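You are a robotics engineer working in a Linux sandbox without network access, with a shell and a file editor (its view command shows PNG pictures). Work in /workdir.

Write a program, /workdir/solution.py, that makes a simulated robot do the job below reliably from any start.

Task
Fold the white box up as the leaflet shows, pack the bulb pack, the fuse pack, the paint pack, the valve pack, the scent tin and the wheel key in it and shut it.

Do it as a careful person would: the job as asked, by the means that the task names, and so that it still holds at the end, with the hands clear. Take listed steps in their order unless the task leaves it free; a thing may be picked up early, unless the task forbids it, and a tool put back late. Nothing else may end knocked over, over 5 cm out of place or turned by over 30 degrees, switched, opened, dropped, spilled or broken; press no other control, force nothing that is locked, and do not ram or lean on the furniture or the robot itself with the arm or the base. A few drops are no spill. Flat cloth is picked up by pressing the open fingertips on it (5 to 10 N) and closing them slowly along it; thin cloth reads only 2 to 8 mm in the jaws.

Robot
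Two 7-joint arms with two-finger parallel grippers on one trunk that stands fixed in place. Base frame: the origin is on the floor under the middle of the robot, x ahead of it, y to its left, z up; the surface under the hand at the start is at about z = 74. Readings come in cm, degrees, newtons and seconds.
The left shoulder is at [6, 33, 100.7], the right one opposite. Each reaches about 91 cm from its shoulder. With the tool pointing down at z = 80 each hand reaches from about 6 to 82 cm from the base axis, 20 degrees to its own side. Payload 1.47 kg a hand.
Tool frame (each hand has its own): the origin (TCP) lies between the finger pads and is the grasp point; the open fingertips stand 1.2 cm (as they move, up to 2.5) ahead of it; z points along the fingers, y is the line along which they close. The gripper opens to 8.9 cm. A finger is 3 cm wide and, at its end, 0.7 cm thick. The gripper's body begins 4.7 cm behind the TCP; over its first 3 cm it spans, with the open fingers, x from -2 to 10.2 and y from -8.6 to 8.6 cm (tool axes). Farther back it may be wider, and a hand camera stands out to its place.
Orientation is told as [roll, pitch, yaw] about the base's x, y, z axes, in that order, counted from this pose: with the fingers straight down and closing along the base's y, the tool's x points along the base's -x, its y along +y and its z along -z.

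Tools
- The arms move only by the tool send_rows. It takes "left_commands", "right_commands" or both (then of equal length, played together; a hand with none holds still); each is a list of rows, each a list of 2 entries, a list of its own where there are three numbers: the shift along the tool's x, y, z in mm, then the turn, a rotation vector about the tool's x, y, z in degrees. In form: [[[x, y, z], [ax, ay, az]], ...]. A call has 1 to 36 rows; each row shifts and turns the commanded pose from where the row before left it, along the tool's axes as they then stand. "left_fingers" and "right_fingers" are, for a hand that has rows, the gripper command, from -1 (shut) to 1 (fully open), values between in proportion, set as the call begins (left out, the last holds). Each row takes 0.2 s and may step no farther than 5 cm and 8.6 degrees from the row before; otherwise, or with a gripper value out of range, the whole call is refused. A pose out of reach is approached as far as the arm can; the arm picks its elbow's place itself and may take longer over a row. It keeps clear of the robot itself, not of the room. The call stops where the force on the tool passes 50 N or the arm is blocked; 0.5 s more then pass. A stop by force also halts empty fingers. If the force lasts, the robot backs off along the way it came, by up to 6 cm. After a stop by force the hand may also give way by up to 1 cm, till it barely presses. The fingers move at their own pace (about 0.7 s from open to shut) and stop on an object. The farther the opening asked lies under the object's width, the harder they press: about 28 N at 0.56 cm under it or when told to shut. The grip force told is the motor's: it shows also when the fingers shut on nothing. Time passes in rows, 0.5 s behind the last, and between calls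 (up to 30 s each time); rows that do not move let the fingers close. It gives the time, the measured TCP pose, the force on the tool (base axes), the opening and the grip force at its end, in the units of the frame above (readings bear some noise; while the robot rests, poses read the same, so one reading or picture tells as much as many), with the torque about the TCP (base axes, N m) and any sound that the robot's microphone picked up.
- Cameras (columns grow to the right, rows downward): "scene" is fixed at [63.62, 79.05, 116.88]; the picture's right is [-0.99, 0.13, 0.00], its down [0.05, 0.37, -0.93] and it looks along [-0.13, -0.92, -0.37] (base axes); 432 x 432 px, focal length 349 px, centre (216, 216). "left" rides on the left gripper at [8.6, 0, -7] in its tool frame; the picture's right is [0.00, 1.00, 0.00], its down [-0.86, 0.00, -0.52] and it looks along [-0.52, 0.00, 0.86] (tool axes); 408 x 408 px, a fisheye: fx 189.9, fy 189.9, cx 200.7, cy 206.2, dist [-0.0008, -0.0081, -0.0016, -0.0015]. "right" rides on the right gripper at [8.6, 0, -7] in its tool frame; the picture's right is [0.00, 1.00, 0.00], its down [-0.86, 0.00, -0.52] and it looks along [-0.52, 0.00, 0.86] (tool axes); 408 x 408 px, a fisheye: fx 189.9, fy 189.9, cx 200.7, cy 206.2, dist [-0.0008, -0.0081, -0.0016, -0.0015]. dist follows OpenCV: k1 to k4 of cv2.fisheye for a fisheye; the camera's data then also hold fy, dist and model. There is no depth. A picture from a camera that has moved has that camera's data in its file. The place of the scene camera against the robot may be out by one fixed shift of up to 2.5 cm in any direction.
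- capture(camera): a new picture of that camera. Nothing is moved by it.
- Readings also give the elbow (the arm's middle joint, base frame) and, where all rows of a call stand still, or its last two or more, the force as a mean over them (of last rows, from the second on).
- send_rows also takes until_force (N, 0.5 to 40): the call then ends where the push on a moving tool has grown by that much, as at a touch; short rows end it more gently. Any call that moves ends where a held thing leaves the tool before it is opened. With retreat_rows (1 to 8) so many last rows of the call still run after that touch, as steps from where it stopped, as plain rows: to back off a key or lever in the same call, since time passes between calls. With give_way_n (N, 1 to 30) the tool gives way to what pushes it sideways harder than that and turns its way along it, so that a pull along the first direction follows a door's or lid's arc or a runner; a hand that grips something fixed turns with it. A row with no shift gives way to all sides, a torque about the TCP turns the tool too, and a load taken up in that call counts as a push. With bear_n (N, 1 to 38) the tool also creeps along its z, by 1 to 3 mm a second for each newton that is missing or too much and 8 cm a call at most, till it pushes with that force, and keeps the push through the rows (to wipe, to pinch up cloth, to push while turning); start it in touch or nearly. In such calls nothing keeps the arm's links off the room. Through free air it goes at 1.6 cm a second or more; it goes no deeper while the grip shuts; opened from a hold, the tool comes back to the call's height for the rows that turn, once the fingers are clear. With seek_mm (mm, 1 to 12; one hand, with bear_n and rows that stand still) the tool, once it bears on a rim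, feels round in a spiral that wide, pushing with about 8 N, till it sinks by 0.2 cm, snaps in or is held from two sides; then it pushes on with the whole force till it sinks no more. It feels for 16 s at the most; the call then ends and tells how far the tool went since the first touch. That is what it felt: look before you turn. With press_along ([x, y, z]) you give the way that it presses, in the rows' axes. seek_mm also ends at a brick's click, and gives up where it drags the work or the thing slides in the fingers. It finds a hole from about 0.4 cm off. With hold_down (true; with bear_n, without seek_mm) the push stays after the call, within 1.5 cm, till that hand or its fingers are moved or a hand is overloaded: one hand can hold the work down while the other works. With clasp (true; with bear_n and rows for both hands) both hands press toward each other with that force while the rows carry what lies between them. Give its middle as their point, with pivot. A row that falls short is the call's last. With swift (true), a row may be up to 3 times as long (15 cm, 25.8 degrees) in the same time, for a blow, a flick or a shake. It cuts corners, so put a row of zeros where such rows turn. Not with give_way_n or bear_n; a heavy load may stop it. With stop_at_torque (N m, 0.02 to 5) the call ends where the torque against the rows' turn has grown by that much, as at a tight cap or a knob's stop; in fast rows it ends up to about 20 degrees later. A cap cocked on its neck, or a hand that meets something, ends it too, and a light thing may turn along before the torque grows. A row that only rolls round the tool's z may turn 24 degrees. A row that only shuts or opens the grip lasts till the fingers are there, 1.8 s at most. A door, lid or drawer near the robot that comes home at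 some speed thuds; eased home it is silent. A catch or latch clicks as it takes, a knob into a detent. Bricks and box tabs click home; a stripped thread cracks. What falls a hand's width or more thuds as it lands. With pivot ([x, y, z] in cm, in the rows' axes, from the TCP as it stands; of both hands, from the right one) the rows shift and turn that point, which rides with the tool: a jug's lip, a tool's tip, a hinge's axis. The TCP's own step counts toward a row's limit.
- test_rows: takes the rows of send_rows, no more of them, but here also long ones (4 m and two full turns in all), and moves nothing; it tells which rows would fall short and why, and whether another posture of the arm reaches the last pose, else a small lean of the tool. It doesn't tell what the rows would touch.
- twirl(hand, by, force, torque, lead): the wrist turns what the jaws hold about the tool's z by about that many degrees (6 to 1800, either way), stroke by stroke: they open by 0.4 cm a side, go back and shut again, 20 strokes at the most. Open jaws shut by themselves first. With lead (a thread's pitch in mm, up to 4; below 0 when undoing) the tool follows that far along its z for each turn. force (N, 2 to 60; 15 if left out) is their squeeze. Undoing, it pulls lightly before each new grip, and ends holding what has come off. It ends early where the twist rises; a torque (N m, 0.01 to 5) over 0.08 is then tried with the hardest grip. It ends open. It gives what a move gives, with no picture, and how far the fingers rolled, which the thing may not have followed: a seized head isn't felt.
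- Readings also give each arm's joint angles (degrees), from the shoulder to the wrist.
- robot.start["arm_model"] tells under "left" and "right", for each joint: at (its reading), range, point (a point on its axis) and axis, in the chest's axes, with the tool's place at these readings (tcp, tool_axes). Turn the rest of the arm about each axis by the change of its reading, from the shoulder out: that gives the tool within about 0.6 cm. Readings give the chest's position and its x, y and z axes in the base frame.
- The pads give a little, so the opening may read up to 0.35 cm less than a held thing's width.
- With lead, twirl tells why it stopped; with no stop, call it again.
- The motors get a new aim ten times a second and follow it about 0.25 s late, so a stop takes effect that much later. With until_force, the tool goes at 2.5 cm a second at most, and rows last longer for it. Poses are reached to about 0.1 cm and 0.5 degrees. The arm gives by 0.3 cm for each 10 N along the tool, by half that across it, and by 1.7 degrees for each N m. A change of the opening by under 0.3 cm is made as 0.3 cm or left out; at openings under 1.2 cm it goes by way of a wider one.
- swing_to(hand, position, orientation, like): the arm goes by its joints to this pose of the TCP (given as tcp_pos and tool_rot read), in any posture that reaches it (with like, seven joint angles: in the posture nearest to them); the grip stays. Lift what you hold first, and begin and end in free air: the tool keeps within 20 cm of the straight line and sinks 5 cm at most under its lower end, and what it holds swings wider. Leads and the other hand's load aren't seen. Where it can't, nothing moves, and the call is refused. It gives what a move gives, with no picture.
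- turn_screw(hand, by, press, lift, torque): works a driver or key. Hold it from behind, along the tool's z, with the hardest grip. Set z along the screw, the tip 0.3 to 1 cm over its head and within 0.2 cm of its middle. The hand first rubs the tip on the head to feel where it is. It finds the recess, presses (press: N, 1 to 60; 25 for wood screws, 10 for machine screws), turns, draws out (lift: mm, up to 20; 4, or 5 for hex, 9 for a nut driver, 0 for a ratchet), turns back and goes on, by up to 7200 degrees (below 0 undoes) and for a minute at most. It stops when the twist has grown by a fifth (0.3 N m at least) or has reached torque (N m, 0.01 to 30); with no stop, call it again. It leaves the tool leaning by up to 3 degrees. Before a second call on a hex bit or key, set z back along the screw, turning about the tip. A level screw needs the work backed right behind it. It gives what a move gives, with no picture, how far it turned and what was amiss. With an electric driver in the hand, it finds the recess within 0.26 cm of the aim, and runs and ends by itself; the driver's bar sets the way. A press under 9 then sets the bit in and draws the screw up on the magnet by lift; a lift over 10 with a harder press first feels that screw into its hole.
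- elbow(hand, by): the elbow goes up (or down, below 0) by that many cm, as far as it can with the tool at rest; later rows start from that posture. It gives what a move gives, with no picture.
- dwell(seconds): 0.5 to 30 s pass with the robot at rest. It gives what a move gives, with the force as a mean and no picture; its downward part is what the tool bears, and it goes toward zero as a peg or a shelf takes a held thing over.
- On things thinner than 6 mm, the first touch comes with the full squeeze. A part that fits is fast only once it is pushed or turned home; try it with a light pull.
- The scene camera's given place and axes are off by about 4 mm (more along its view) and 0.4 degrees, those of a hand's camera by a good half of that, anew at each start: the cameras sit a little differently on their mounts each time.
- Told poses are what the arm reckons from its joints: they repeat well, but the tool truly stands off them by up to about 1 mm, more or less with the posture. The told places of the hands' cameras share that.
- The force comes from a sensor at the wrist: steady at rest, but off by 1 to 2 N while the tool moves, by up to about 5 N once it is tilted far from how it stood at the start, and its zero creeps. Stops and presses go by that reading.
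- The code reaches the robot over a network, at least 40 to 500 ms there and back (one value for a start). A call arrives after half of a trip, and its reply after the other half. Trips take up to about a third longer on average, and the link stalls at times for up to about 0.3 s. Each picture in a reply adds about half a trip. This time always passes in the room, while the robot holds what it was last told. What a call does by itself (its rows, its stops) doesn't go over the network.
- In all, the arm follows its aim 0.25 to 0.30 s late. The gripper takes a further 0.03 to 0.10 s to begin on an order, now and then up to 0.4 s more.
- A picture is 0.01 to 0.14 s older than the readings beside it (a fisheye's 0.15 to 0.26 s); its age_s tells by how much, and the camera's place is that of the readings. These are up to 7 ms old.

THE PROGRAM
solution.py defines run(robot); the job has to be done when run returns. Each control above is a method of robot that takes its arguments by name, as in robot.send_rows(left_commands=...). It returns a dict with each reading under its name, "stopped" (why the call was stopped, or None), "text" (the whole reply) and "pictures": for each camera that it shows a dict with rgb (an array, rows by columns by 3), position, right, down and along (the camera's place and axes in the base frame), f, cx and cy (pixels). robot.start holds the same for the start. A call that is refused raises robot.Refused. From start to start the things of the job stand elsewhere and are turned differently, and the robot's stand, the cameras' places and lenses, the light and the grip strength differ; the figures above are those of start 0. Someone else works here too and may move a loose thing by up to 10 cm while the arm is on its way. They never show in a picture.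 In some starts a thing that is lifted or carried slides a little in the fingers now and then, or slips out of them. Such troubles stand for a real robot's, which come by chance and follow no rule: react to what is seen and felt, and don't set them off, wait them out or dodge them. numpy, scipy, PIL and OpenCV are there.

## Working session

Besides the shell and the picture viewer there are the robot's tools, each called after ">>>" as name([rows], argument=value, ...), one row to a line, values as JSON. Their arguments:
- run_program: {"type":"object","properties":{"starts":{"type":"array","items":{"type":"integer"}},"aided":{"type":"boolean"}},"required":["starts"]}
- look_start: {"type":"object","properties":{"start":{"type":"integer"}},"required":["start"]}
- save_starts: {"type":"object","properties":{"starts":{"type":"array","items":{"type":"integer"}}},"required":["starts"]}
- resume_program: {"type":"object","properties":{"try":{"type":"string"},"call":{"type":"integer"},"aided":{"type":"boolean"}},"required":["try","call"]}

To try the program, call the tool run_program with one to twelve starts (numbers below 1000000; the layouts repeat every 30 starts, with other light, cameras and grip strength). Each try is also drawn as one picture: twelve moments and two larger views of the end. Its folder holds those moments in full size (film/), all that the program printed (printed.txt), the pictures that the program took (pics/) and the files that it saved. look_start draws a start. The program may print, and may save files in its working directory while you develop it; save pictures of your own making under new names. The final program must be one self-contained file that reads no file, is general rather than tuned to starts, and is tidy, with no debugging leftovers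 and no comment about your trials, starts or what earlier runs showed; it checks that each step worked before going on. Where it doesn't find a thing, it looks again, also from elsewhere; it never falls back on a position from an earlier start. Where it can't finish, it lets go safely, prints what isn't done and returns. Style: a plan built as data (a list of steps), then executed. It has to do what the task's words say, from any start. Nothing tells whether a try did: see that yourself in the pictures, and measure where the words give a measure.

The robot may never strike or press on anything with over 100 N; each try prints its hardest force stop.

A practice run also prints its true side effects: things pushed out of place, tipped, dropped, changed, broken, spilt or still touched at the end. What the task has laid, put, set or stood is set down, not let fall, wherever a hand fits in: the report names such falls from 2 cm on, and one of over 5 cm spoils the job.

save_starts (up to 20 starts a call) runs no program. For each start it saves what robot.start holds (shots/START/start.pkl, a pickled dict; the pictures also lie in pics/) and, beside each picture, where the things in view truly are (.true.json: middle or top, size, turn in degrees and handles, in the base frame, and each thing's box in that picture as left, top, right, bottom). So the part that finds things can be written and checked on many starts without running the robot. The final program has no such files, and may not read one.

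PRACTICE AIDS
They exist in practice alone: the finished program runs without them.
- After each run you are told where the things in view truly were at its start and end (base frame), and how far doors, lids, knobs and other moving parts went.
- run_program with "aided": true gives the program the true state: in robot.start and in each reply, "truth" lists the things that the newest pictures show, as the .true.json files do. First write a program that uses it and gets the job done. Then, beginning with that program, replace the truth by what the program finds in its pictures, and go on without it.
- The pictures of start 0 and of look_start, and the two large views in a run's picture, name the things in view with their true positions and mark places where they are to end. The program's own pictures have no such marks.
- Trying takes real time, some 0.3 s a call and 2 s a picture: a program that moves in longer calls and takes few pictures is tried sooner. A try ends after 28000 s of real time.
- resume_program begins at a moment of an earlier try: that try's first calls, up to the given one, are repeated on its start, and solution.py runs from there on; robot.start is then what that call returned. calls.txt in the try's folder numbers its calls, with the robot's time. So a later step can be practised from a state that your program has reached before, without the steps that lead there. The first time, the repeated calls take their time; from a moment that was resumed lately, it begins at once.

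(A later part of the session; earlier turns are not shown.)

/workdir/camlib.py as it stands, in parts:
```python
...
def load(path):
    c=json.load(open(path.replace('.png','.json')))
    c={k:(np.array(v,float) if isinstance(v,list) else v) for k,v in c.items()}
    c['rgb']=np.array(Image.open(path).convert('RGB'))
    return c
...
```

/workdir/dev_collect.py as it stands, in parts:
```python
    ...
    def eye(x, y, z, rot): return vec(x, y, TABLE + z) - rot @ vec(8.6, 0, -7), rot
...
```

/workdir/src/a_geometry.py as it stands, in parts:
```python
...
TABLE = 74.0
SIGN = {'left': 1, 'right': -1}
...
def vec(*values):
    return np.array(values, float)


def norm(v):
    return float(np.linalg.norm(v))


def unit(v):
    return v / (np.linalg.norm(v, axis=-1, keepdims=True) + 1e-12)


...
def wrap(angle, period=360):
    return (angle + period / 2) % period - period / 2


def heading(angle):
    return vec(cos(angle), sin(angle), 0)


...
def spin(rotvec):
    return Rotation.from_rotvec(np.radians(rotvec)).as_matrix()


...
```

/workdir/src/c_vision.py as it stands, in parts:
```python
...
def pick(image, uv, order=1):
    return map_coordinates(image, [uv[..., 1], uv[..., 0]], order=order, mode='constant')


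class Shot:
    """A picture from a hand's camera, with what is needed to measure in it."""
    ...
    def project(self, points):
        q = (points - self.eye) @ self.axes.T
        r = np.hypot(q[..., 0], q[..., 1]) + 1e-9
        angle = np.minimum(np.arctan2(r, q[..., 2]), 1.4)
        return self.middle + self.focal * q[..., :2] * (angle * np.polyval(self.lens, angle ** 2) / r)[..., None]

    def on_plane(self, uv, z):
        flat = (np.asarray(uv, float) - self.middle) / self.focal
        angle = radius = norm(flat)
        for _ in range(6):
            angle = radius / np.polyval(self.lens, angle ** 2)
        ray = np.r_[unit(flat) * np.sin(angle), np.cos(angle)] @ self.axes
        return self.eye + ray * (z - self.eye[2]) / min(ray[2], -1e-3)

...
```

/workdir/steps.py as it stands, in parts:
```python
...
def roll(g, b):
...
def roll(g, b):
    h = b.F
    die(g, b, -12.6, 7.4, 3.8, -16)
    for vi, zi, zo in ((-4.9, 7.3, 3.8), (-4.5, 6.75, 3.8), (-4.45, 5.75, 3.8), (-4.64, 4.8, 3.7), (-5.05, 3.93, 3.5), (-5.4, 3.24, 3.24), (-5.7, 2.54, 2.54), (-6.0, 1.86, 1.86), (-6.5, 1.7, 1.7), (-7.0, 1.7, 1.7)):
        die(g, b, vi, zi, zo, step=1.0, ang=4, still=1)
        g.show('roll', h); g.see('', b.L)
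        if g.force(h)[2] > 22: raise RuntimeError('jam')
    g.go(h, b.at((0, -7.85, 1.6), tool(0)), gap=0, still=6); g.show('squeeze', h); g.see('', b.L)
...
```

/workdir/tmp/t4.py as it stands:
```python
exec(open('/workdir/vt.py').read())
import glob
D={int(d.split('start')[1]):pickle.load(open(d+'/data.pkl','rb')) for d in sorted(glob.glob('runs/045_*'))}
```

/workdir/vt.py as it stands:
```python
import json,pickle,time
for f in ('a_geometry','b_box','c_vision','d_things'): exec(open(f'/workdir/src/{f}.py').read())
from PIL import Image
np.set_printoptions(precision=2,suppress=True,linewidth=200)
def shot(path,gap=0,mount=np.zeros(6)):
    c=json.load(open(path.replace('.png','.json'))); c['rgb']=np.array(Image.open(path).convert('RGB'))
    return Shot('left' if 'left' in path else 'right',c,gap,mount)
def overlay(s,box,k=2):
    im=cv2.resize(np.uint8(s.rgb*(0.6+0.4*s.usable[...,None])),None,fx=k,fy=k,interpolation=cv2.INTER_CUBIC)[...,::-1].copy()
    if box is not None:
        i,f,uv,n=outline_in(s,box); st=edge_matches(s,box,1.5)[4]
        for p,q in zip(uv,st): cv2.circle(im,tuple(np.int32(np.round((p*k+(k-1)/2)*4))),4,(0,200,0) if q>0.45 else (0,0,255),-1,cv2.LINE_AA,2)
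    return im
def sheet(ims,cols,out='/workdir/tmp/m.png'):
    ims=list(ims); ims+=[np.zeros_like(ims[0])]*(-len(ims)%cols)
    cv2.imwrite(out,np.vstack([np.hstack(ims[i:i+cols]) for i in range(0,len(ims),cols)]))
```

View /workdir/tmp/m.png

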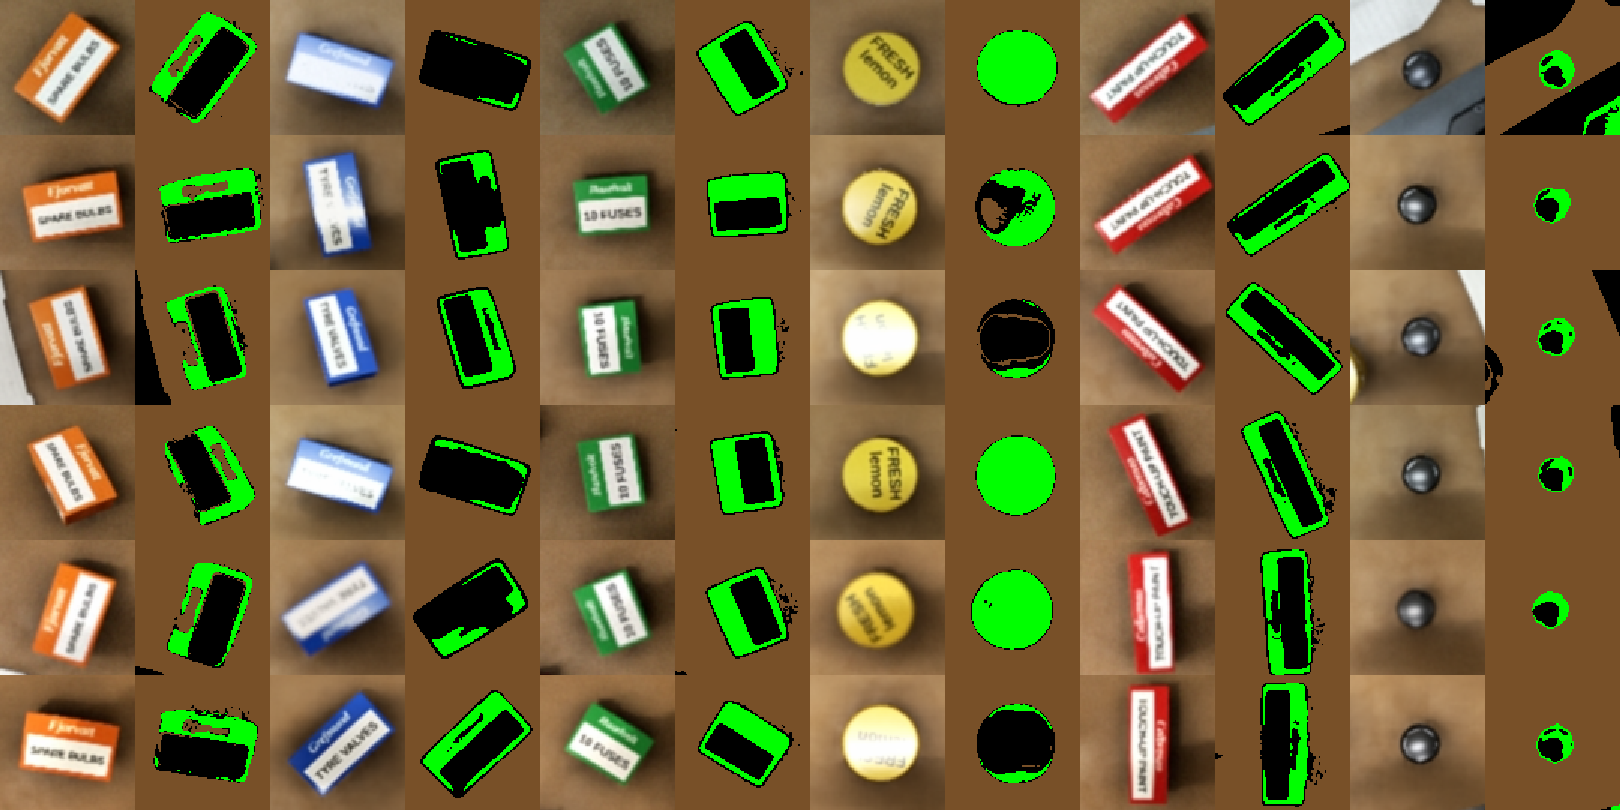

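```bash
cd /workdir && cat > src/d_things.py <<'EOF'


# ---------------------------------------------------------------- finding the things to pack

Kind = namedtuple('Kind', 'size round colour')
KINDS = {
    'bulb pack': Kind((6.2, 3.8, 3.4), False, lambda s: (s.red > 0.22) & (s.blue < -0.55 * s.red - 0.1)),
    'fuse pack': Kind((5.2, 4.0, 2.0), False, lambda s: (s.red < -0.42) & (s.blue < 0.25)),
    'paint pack': Kind((8.4, 2.7, 2.7), False, lambda s: (s.red > 0.33) & (s.blue > -0.3 * s.red)),
    'valve pack': Kind((7.0, 3.6, 2.2), False, lambda s: (s.blue > 0.56) & (s.red < -0.3)),
    'scent tin': Kind((5.2, 5.2, 2.7), True, lambda s: (np.abs(s.red + 0.1) < 0.25) & (s.bright > -0.2)
                      & (s.red + 0.55 * s.blue < -0.16) & (s.blue < 0.1)),
    'wheel key': Kind((2.8, 2.8, 3.6), True,
                      lambda s: (s.bright < -0.5) & (np.hypot(s.red + 0.2, s.blue - 0.33) < 0.22)),
}
Thing = namedtuple('Thing', 'name foot yaw size merit')        # size: along yaw, across it, upright
CIRCLE = np.array([heading(angle)[:2] for angle in range(0, 360, 20)])


def solid(thing):
    """Points whose hull is the thing."""
    if KINDS[thing.name].round:
        rings = ((0.5, 0), (0.5, 0.6), (0.4, 1)) if thing.name == 'wheel key' else ((0.5, 0), (0.5, 1))
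        points = [(*(radius * way), z) for radius, z in rings for way in CIRCLE]
    else:
        points = [(x, y, z) for x in (-0.5, 0.5) for y in (-0.5, 0.5) for z in (0, 1)]
    return thing.foot + (np.array(points) * thing.size) @ spin(Z * thing.yaw).T


def stances(name):
    """The sizes with which a thing can lie on the table, the usual one first."""
    a, b, c = KINDS[name].size
    return [(a, b, c)] if KINDS[name].round else list(dict.fromkeys([(a, b, c), (a, c, b), (b, c, a)]))


def depth_in(shot, thing, pixels):
    """How far each pixel lies inside the thing's silhouette."""
    hull = cv2.convexHull(np.float32(shot.project(solid(thing))))[:, 0]
    inward = unit((np.roll(hull, -1, 0) - hull)[:, ::-1] * (-1, 1))
    return (pixels @ inward.T - np.sum(hull * inward, 1)).min(1)


def fit_thing(shot, name, own, seed, floor):
    """The pose near a pixel in which the thing's silhouette covers its own colour and no bare wood."""
    length, _, height = KINDS[name].size
    place = shot.on_plane(seed, floor + height / 2)
    scale = shot.focal[0] / norm(place - shot.eye)
    rows, columns = np.nonzero(np.hypot(*(np.indices(own.shape) - seed[::-1, None, None])) < (length + 1.5) * scale)
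    pixels = np.c_[columns, rows]
    own, wood = own[rows, columns], shot.wood[rows, columns] & ~own[rows, columns]
    white = shot.bright[rows, columns] > 0.25
    evidence = np.where(own, 1.0, np.where(wood, -0.8, 0.6))
    fits = []
    for rank, size in enumerate(stances(name)):
        def thing_at(p):
            return Thing(name, vec(p[0], p[1], floor), 20 * p[2], size, 0)

        def cost(p):
            return -evidence @ np.clip(depth_in(shot, thing_at(p), pixels) / 2 + 0.5, 0, 1)

        starts = [(place[0] + dx, place[1] + dy, yaw) for dx in (-1.5, 0, 1.5) for dy in (-1.5, 0, 1.5)
                  for yaw in ((0,) if KINDS[name].round else np.arange(0, 9, 1.5))]
        start = vec(*min(starts, key=cost))
        thing = thing_at(minimize(cost, start, method='Nelder-Mead', options={
            'initial_simplex': start + 0.7 * np.eye(4, 3), 'xatol': 0.02, 'fatol': 1, 'maxfev': 120}).x)
        depth = depth_in(shot, thing, pixels)
        inside, around = depth > 0.5, (depth < -1.5) & (depth > -2.5 - 0.4 * scale)
        if inside.any() and around.any() and shot.usable[rows, columns][inside].mean() > 0.9:
            clear = np.mean(wood[around] + 0.7 * (white & ~wood & ~own)[around])
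            merit = (1 - wood[inside].mean()) ** 2 * clear * min(1, 6 * own[inside].mean()) - 0.08 * bool(rank)
            fits.append(thing._replace(merit=merit))
            if merit > 0.85:
                break
    return max(fits, key=lambda thing: thing.merit, default=None)


def find_thing(shots, name, allowed, floor=TABLE):
    """The best match for the named thing in the pictures, at a place that allowed(point) accepts."""
    found = []
    for shot in shots:
        own = KINDS[name].colour(shot) & (shot.usable > 0)
        count, labels = cv2.connectedComponents(cv2.dilate(np.uint8(own), np.ones((7, 7), np.uint8)))
        for label in range(1, count):
            pixels = np.argwhere((labels == label) & own)[:, ::-1]
            place = shot.on_plane(pixels.mean(0), floor + 1.5)
            if 1.2 < len(pixels) * (norm(place - shot.eye) / shot.focal[0]) ** 2 < 70 and allowed(place):
                found.append(fit_thing(shot, name, own, pixels.mean(0), floor))
    return max((thing for thing in found if thing and thing.merit > 0.45), key=lambda t: t.merit, default=None)
EOF
cat > tmp/t9.py <<'EOF'
exec(open('/workdir/tmp/t4.py').read())
L=pickle.load(open('layouts.pkl','rb'))
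for mode in ('survey','hover'):
 E={n:[] for n in KINDS}; t0=time.time()
 for s,d in D.items():
  e=L[s][0]; ok=lambda p:e+0.5<p[0]<e+55 and abs(p[1])<68
  for n in KINDS:
    sh=[Shot(h,pic,gap,np.zeros(6)) for tag,h,pic,gap,T,j in d if tag==(n if mode=='hover' else mode)]
    t=d[-1][4][n]; c=vec(*t['centre']); f=find_thing(sh,n,ok)
    if f is None or norm(f.foot[:2]-c[:2])>1.5: print(mode,s,n,'BAD',f,c); continue
    E[n].append([*(f.foot[:2]-c[:2]),0 if KINDS[n].round else wrap(f.yaw-t['yaw'],180),f.merit,f.size!=KINDS[n].size])
 print(mode,time.time()-t0)
 for n,e in E.items(): e=np.array(e); print(n,len(e),e.mean(0),np.abs(e).max(0),e[:,3].min().round(2))
EOF
python tmp/t9.py
```

```text
survey 1 valve pack BAD None [57.4 39.4 75.1]
survey 1 wheel key BAD Thing(name='wheel key', foot=array([47.15,  7.59, 74.  ]), yaw=np.float64(-0.6680441748368378), size=(2.8, 2.8, 3.6), merit=np.float64(0.8089290491692895)) [48.2  5.9 75.8]
survey 14 wheel key BAD None [37.7 37.2 75.8]
survey 16 scent tin BAD None [49.2 30.4 75.3]
survey 16 wheel key BAD Thing(name='wheel key', foot=array([49.87, 25.65, 74.  ]), yaw=np.float64(-40.71317370017851), size=(2.8, 2.8, 3.6), merit=np.float64(0.5326724030690667)) [50.4 23.  75.8]
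survey 21 wheel key BAD None [48.1 30.7 75.8]
survey 25 wheel key BAD None [39.1 28.7 75.8]
survey 26 scent tin BAD None [49.9 30.3 75.3]
survey 3.8250677585601807
bulb pack 6 [-0.12 -0.24  2.1   0.66  0.  ] [0.74 0.68 5.19 0.89 0.  ] 0.57
fuse pack 6 [-0.07 -0.21  1.68  0.93  0.  ] [0.26 0.37 5.64 0.98 0.  ] 0.87
paint pack 6 [-0.14 -0.23  1.67  0.95  0.  ] [0.38 0.46 2.75 0.98 0.  ] 0.93
valve pack 5 [-0.05 -0.18  1.24  0.9   0.2 ] [0.7  0.42 3.87 0.99 1.  ] 0.72
scent tin 4 [-0.13  0.1   0.    0.99  0.  ] [0.31 0.42 0.   1.   0.  ] 0.98
wheel key 1 [-0.09 -0.06  0.    0.66  0.  ] [0.09 0.06 0.   0.66 0.  ] 0.66
hover 8.43237853050232
bulb pack 6 [ 0.09 -0.31  0.84  0.72  0.  ] [0.26 0.46 2.71 0.78 0.  ] 0.69
fuse pack 6 [-0.02  0.03  0.22  0.85  0.17] [0.27 0.99 0.99 0.9  1.  ] 0.78
paint pack 6 [-0.   -0.18 -0.15  0.8   0.  ] [0.17 0.28 0.39 0.91 0.  ] 0.74
valve pack 6 [ 0.11 -0.04  0.14  0.88  0.  ] [0.12 0.19 1.98 0.95 0.  ] 0.78
scent tin 6 [ 0.01 -0.04  0.    0.89  0.  ] [0.17 0.29 0.   1.   0.  ] 0.76
wheel key 6 [ 0.04 -0.02  0.    0.81  0.  ] [0.16 0.26 0.   0.88 0.  ] 0.76
```

```bash
cd /workdir && cat > tmp/t10.py <<'EOF'
exec(open('/workdir/tmp/t4.py').read())
L=pickle.load(open('layouts.pkl','rb'))
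ims=[]
for s,d in list(D.items())[:4]:
  e=L[s][0]; ok=lambda p:e+0.5<p[0]<e+55 and abs(p[1])<68
  for tag,h,pic,gap,T,j in d:
    if tag not in ('bulb pack','fuse pack','wheel key'): continue
    x=Shot(h,pic,gap,np.zeros(6)); u,v=np.int32(x.project(vec(*T[tag]['centre']))); v=max(v,45); f=find_thing([x],tag,ok)
    def c(im):
        im=cv2.resize(im[v-45:v+45,u-45:u+45],None,fx=3,fy=3,interpolation=cv2.INTER_NEAREST)
        cv2.polylines(im,[np.int32((cv2.convexHull(np.float32(x.project(solid(f))))[:,0]-(u-45,v-45))*3+1.5)],True,(255,0,255)); return im
    m=np.zeros((408,408,3),np.uint8); m[x.wood]=(40,80,120); m[KINDS[tag].colour(x)]=(0,255,0)
    ims+=[c(np.uint8(x.rgb)[...,::-1]),c(m)]
sheet(ims,6)
EOF
python tmp/t10.py
```

```text
(no output)
```

View /workdir/tmp/m.png

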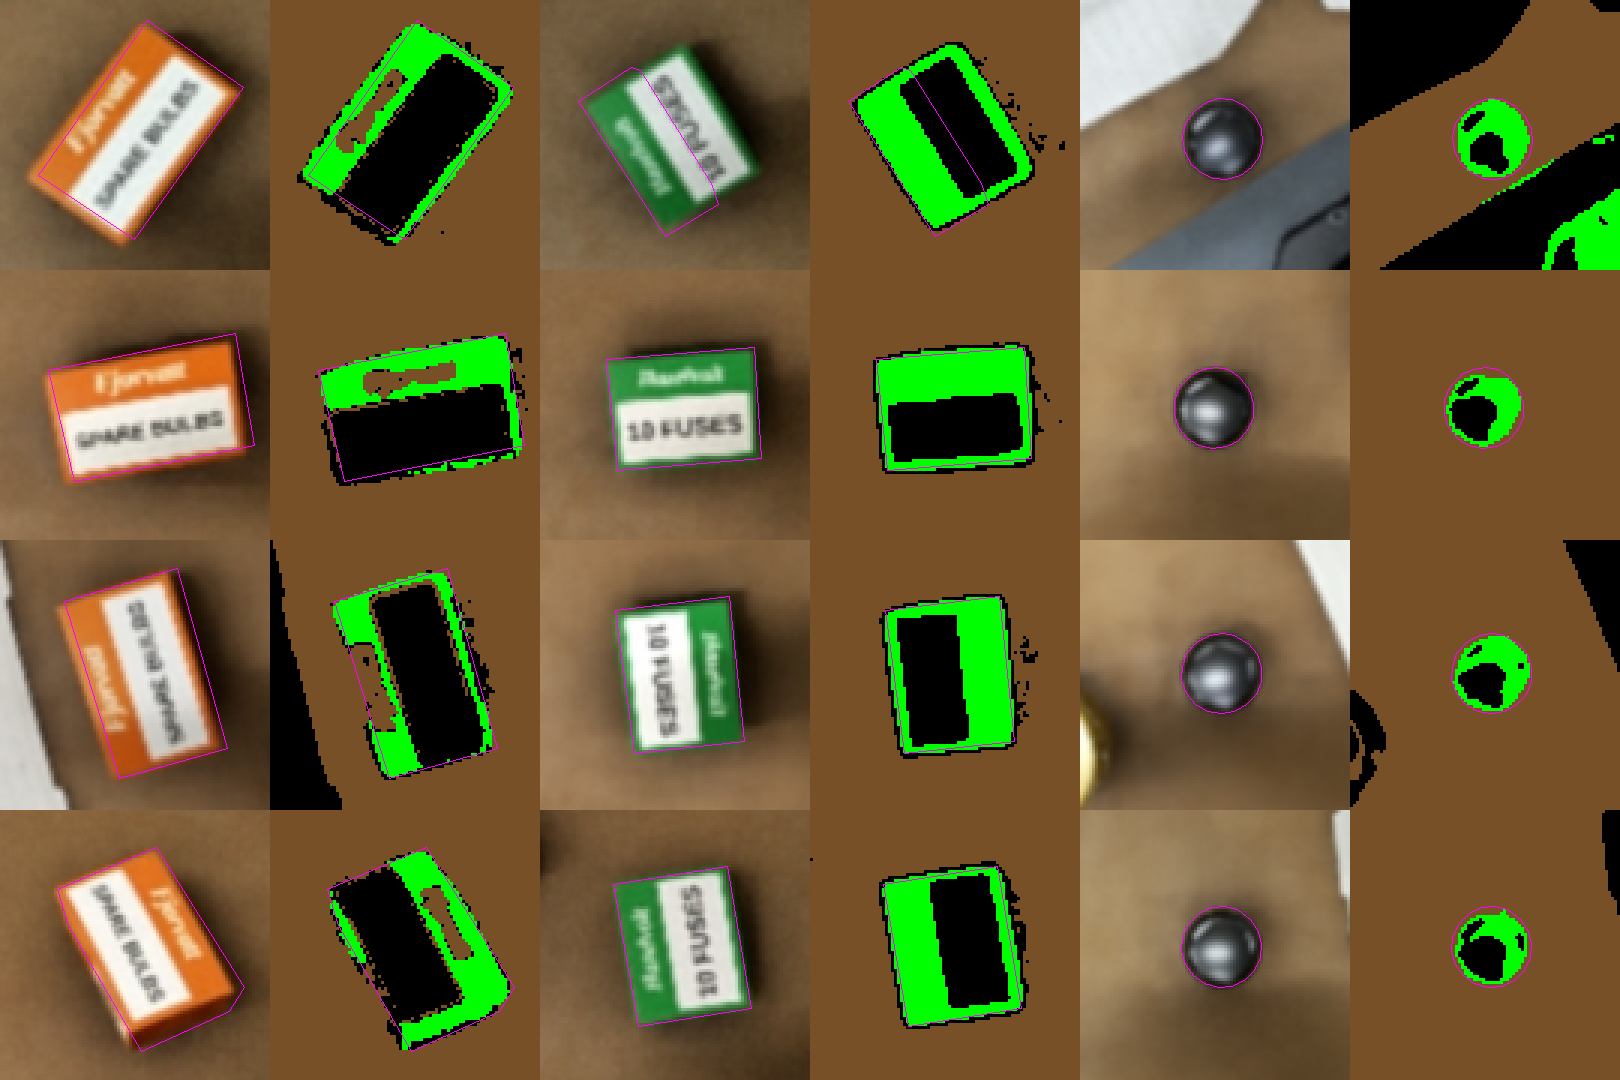

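```bash
cd /workdir && python - <<'EOF'
p='src/d_things.py'; s=open(p).read()
a=s.index("def fit_thing"); b=s.index("def find_thing")
s=s[:a]+'''def fit_thing(shot, name, own, seed, floor):
    """The pose near a pixel in which the thing's silhouette covers its own colour and no bare wood."""
    length, _, height = KINDS[name].size
    place = shot.on_plane(seed, floor + height / 2)
    scale = shot.focal[0] / norm(place - shot.eye)
    near = np.hypot(*(np.indices(own.shape) - seed[::-1, None, None])) < (length + 1.5) * scale
    pixels, own, bright = np.argwhere(near)[:, ::-1], own[near], shot.bright[near]
    wood = shot.wood[near] & ~own
    if wood.sum() < 20:
        return None
    wood &= bright < np.percentile(bright[wood], 80) + 0.22
    white = (bright > 0.25) & ~wood & ~own
    evidence = np.select([own, wood, bright > -0.6], [1.0, -0.8, 0.7], 0.2)

    def thing_at(p, size):
        return Thing(name, vec(p[0], p[1], floor), 20 * p[2], size, 0)

    def cost(p, size):
        return -evidence @ np.clip(depth_in(shot, thing_at(p, size), pixels) / 3 + 0.7, 0, 1)

    starts = [vec(place[0] + dx, place[1] + dy, yaw) for dx in (-1.5, 0, 1.5) for dy in (-1.5, 0, 1.5)
              for yaw in ((0,) if KINDS[name].round else np.arange(0, 9, 1.5))]
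    fits = []
    for rank, size in enumerate(stances(name)):
        start = min(starts, key=lambda p: cost(p, size))
        best = minimize(cost, start, (size,), 'Nelder-Mead', options={
            'initial_simplex': start + 0.7 * np.eye(4, 3), 'xatol': 0.02, 'fatol': 1, 'maxfev': 120})
        fits.append((best.fun * (0.88 if rank else 1), thing_at(best.x, size)))
    thing = min(fits, key=lambda fit: fit[0])[1]
    depth = depth_in(shot, thing, pixels)
    inside, around = depth > 0.5, (depth < -2) & (depth > -3 - 0.4 * scale)
    if not (inside.any() and around.any()) or shot.usable[near][inside].mean() < 0.95:
        return None
    clear = wood[around].mean() + 0.7 * white[around].mean()
    return thing._replace(merit=(1 - wood[inside].mean()) ** 2 * clear * min(1, 6 * own[inside].mean()))


'''+s[b:]
open(p,'w').write(s)
EOF
python tmp/t9.py
cat > tmp/t11.py <<'EOF'
exec(open('/workdir/vt.py').read())
L=pickle.load(open('layouts.pkl','rb')); E={n:[] for n in KINDS}
for s,(e,T) in L.items():
  for h in SIGN:
    x=shot(f'shots/{s}/pics/000_{h}.png',8.87)
    for n in KINDS:
        t=T[n]; c=vec(*t['centre']); uv=x.project(c+4*np.array([[1,1,0],[1,-1,0],[-1,1,0],[-1,-1,0]])); vis=pick(x.usable,uv,0).min()>0 and norm((c-x.eye)[:2])<35
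        f=find_thing([x],n,lambda p:e+1<p[0]<e+52 and abs(p[1])<68)
        if f and norm(f.foot[:2]-c[:2])>=2: print(s,h,n,'false',f.foot,'%.2f'%f.merit,c,vis)
        elif vis and not f: print(s,h,n,'missed',c)
        elif vis: E[n].append([*(f.foot[:2]-c[:2]),0 if KINDS[n].round else wrap(f.yaw-t['yaw'],180),f.merit,f.size!=KINDS[n].size])
for n,e in E.items(): e=np.array(e); print(n,len(e),e.mean(0),np.abs(e).max(0),e[:,3].min().round(2))
EOF
python tmp/t11.py
```

```text
survey 1 valve pack BAD None [57.4 39.4 75.1]
survey 1 wheel key BAD Thing(name='wheel key', foot=array([46.6,  8. , 74. ]), yaw=np.float64(0.5901258251934887), size=(2.8, 2.8, 3.6), merit=np.float64(0.7504672897196261)) [48.2  5.9 75.8]
survey 14 wheel key BAD None [37.7 37.2 75.8]
survey 16 scent tin BAD None [49.2 30.4 75.3]
survey 21 wheel key BAD None [48.1 30.7 75.8]
survey 25 wheel key BAD None [39.1 28.7 75.8]
survey 26 scent tin BAD None [49.9 30.3 75.3]
survey 4.4369635581970215
bulb pack 6 [-0.11 -0.19  1.94  0.94  0.  ] [0.62 0.53 3.01 0.99 0.  ] 0.89
fuse pack 6 [-0.06 -0.24  0.93  0.99  0.  ] [0.21 0.39 3.66 1.   0.  ] 0.97
paint pack 6 [-0.15 -0.21  1.31  0.99  0.  ] [0.36 0.39 2.6  1.   0.  ] 0.97
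valve pack 5 [ 0.16 -0.03  0.31  0.97  0.  ] [0.55 0.43 1.19 1.   0.  ] 0.84
scent tin 4 [-0.14  0.08  0.    1.    0.  ] [0.33 0.38 0.   1.   0.  ] 1.0
wheel key 2 [ 0.08 -0.13  0.    0.58  0.  ] [0.26 0.17 0.   0.67 0.  ] 0.5
hover 10.742059707641602
bulb pack 6 [ 0.03 -0.22  0.15  0.95  0.  ] [0.2  0.39 1.56 0.99 0.  ] 0.92
fuse pack 6 [ 0.   -0.1   0.07  0.92  0.  ] [0.29 0.21 0.97 0.95 0.  ] 0.85
paint pack 6 [ 0.02 -0.12  0.07  0.88  0.  ] [0.2  0.22 0.27 0.98 0.  ] 0.84
valve pack 6 [0.1  0.01 0.18 0.96 0.  ] [0.17 0.28 0.85 1.   0.  ] 0.87
scent tin 6 [-0.01 -0.05  0.    0.99  0.  ] [0.14 0.24 0.   1.   0.  ] 0.94
wheel key 6 [ 0.05 -0.01  0.    0.81  0.  ] [0.17 0.27 0.   0.87 0.  ] 0.76
2 left wheel key missed [50.8 46.3 75.8]
4 right wheel key false [74.33 21.7  74.  ] 0.61 [70.5 36.3 75.8] False
5 left wheel key missed [52.1 25.9 75.8]
6 left wheel key missed [48.5 43.8 75.8]
6 right wheel key false [65.27 52.1  74.  ] 0.61 [48.5 43.8 75.8] False
7 right valve pack false [70.29 31.38 74.  ] 0.97 [69.5 29.3 75.1] False
7 right wheel key false [71.54 29.93 74.  ] 0.73 [42.  18.7 75.8] False
11 right wheel key false [60.47 28.94 74.  ] 0.68 [62.5 33.3 75.8] False
12 right valve pack false [57.55 34.72 74.  ] 0.96 [57.1 32.7 75.1] False
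12 right wheel key false [57.76 33.59 74.  ] 0.54 [73.  25.9 75.8] False
15 left wheel key missed [54.8 27.9 75.8]
16 left bulb pack false [ 60.63 -29.17  74.  ] 0.52 [ 63.2 -35.1  75.7] False
16 right wheel key false [87.42 26.5  74.  ] 0.67 [50.4 23.  75.8] False
22 left paint pack false [ 53.66 -13.06  74.  ] 0.60 [ 57.7 -26.7  75.3] False
23 right paint pack missed [ 45.9 -31.6  75.3]
23 right wheel key false [54.55 27.06 74.  ] 0.58 [72.5 24.7 75.8] False
25 left wheel key missed [39.1 28.7 75.8]
26 left wheel key false [75.28 10.91 74.  ] 0.58 [47.4 21.3 75.8] True
27 left paint pack false [ 49.83 -31.87  74.  ] 0.73 [ 52.5 -43.7  75.3] False
28 left bulb pack false [ 66.84 -45.98  74.  ] 0.68 [ 68.1 -48.5  75.7] False
bulb pack 9 [0.01 0.03 2.49 0.94 0.  ] [0.42 0.56 4.66 0.99 0.  ] 0.86
fuse pack 14 [0.11 0.07 0.91 0.99 0.  ] [0.37 0.47 5.71 1.   0.  ] 0.89
paint pack 11 [0.05 0.13 0.77 0.98 0.  ] [0.29 0.56 3.44 1.   0.  ] 0.9
valve pack 8 [ 0.09 -0.07  1.08  1.    0.  ] [0.31 0.47 1.96 1.   0.  ] 0.99
scent tin 14 [0.02 0.06 0.   1.   0.  ] [0.31 0.44 0.   1.   0.  ] 1.0
wheel key 11 [-0.03  0.15  0.    0.53  0.  ] [0.39 0.51 0.   0.67 0.  ] 0.46
```

```bash
cd /workdir && cat > tmp/t12.py <<'EOF'
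exec(open('/workdir/vt.py').read())
L=pickle.load(open('layouts.pkl','rb')); ims=[]
for s,(e,T) in L.items():
    x=shot(f'shots/{s}/pics/000_left.png',8.87); n='wheel key'; c=vec(*T[n]['centre'])
    uv=x.project(c+3*np.array([[1,1,0],[1,-1,0],[-1,1,0],[-1,-1,0]]))
    if pick(x.usable,uv,0).min()==0 or norm((c-x.eye)[:2])>36: continue
    u,v=np.int32(x.project(c)); 
    if min(u,v)<20 or u>388: continue
    cc=lambda im:cv2.resize(im[v-20:v+20,u-20:u+20],None,fx=4,fy=4,interpolation=cv2.INTER_NEAREST)
    m=np.zeros((408,408,3),np.uint8); m[x.wood]=(40,80,120); m[(x.bright<-0.6)&(x.blue>0.08)&(x.blue<0.5)&(np.abs(x.red+0.5*x.blue)<0.15)]=(255,0,0); m[KINDS[n].colour(x)]=(0,255,0)
    ims+=[cc(np.uint8(x.rgb)[...,::-1]),cc(m)]
sheet(ims[:40],10)
EOF
python tmp/t12.py
```

```text
(no output)
```

View /workdir/tmp/m.png

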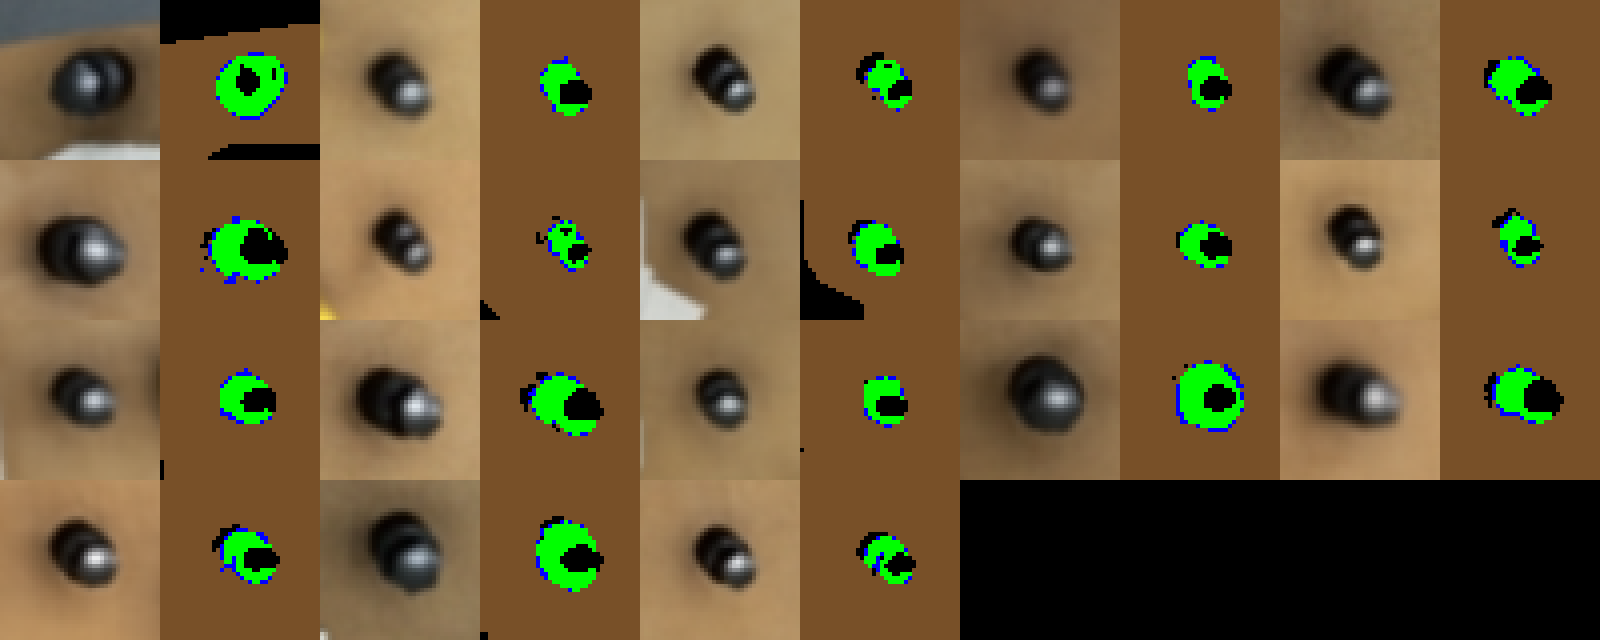

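```bash
cd /workdir && python - <<'EOF'
p='src/d_things.py'; s=open(p).read()
s=s.replace("""Kind = namedtuple('Kind', 'size round colour')
""","""def black_metal(shot):
    core = (shot.bright < -0.5) & (np.hypot(shot.red + 0.2, shot.blue - 0.33) < 0.22)
    return (cv2.dilate(np.uint8(core), np.ones((3, 3), np.uint8)) > 0) & (shot.blue < 0.55) & (shot.red > -0.42)


Kind = namedtuple('Kind', 'size round colour')
""")
s=s.replace("""    'wheel key': Kind((2.8, 2.8, 3.6), True,
                      lambda s: (s.bright < -0.5) & (np.hypot(s.red + 0.2, s.blue - 0.33) < 0.22)),
""","""    'wheel key': Kind((2.8, 2.8, 3.6), True, black_metal),
""")
s=s.replace("""            if 1.2 < len(pixels) * (norm(place - shot.eye) / shot.focal[0]) ** 2 < 70 and allowed(place):""",
"""            sight = shot.eye - place
            area = len(pixels) * (norm(sight) / shot.focal[0]) ** 2
            if 1.2 < area < 70 and sight[2] > 0.62 * norm(sight) and allowed(place):""")
open(p,'w').write(s)
EOF
python tmp/t9.py | grep -i -E "key|BAD"; python tmp/t11.py
```

```text
survey 1 valve pack BAD None [57.4 39.4 75.1]
survey 1 wheel key BAD Thing(name='wheel key', foot=array([46.99,  7.59, 74.  ]), yaw=np.float64(0.37281229623473994), size=(2.8, 2.8, 3.6), merit=np.float64(0.7838235294117647)) [48.2  5.9 75.8]
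survey 14 wheel key BAD None [37.7 37.2 75.8]
survey 16 scent tin BAD None [49.2 30.4 75.3]
survey 21 wheel key BAD None [48.1 30.7 75.8]
survey 25 wheel key BAD None [39.1 28.7 75.8]
survey 26 scent tin BAD None [49.9 30.3 75.3]
wheel key 2 [ 0.01 -0.22  0.    0.95  0.  ] [0.15 0.3  0.   0.95 0.  ] 0.94
wheel key 6 [ 0.02 -0.01  0.    0.96  0.  ] [0.15 0.27 0.   1.   0.  ] 0.83
6 right wheel key false [ 53.25 -41.81  74.  ] 0.50 [48.5 43.8 75.8] False
13 right wheel key false [ 49.39 -32.47  74.  ] 0.50 [67.5 43.7 75.8] False
14 right wheel key false [44.42 30.   74.  ] 0.48 [37.7 37.2 75.8] False
23 right paint pack missed [ 45.9 -31.6  75.3]
bulb pack 9 [0.01 0.03 2.49 0.94 0.  ] [0.42 0.56 4.66 0.99 0.  ] 0.86
fuse pack 14 [0.11 0.07 0.91 0.99 0.  ] [0.37 0.47 5.71 1.   0.  ] 0.89
paint pack 11 [0.05 0.13 0.77 0.98 0.  ] [0.29 0.56 3.44 1.   0.  ] 0.9
valve pack 8 [ 0.09 -0.07  1.08  1.    0.  ] [0.31 0.47 1.96 1.   0.  ] 0.99
scent tin 14 [0.02 0.06 0.   1.   0.  ] [0.31 0.44 0.   1.   0.  ] 1.0
wheel key 17 [-0.01  0.15  0.    0.79  0.  ] [0.4  0.39 0.   0.92 0.  ] 0.63
```

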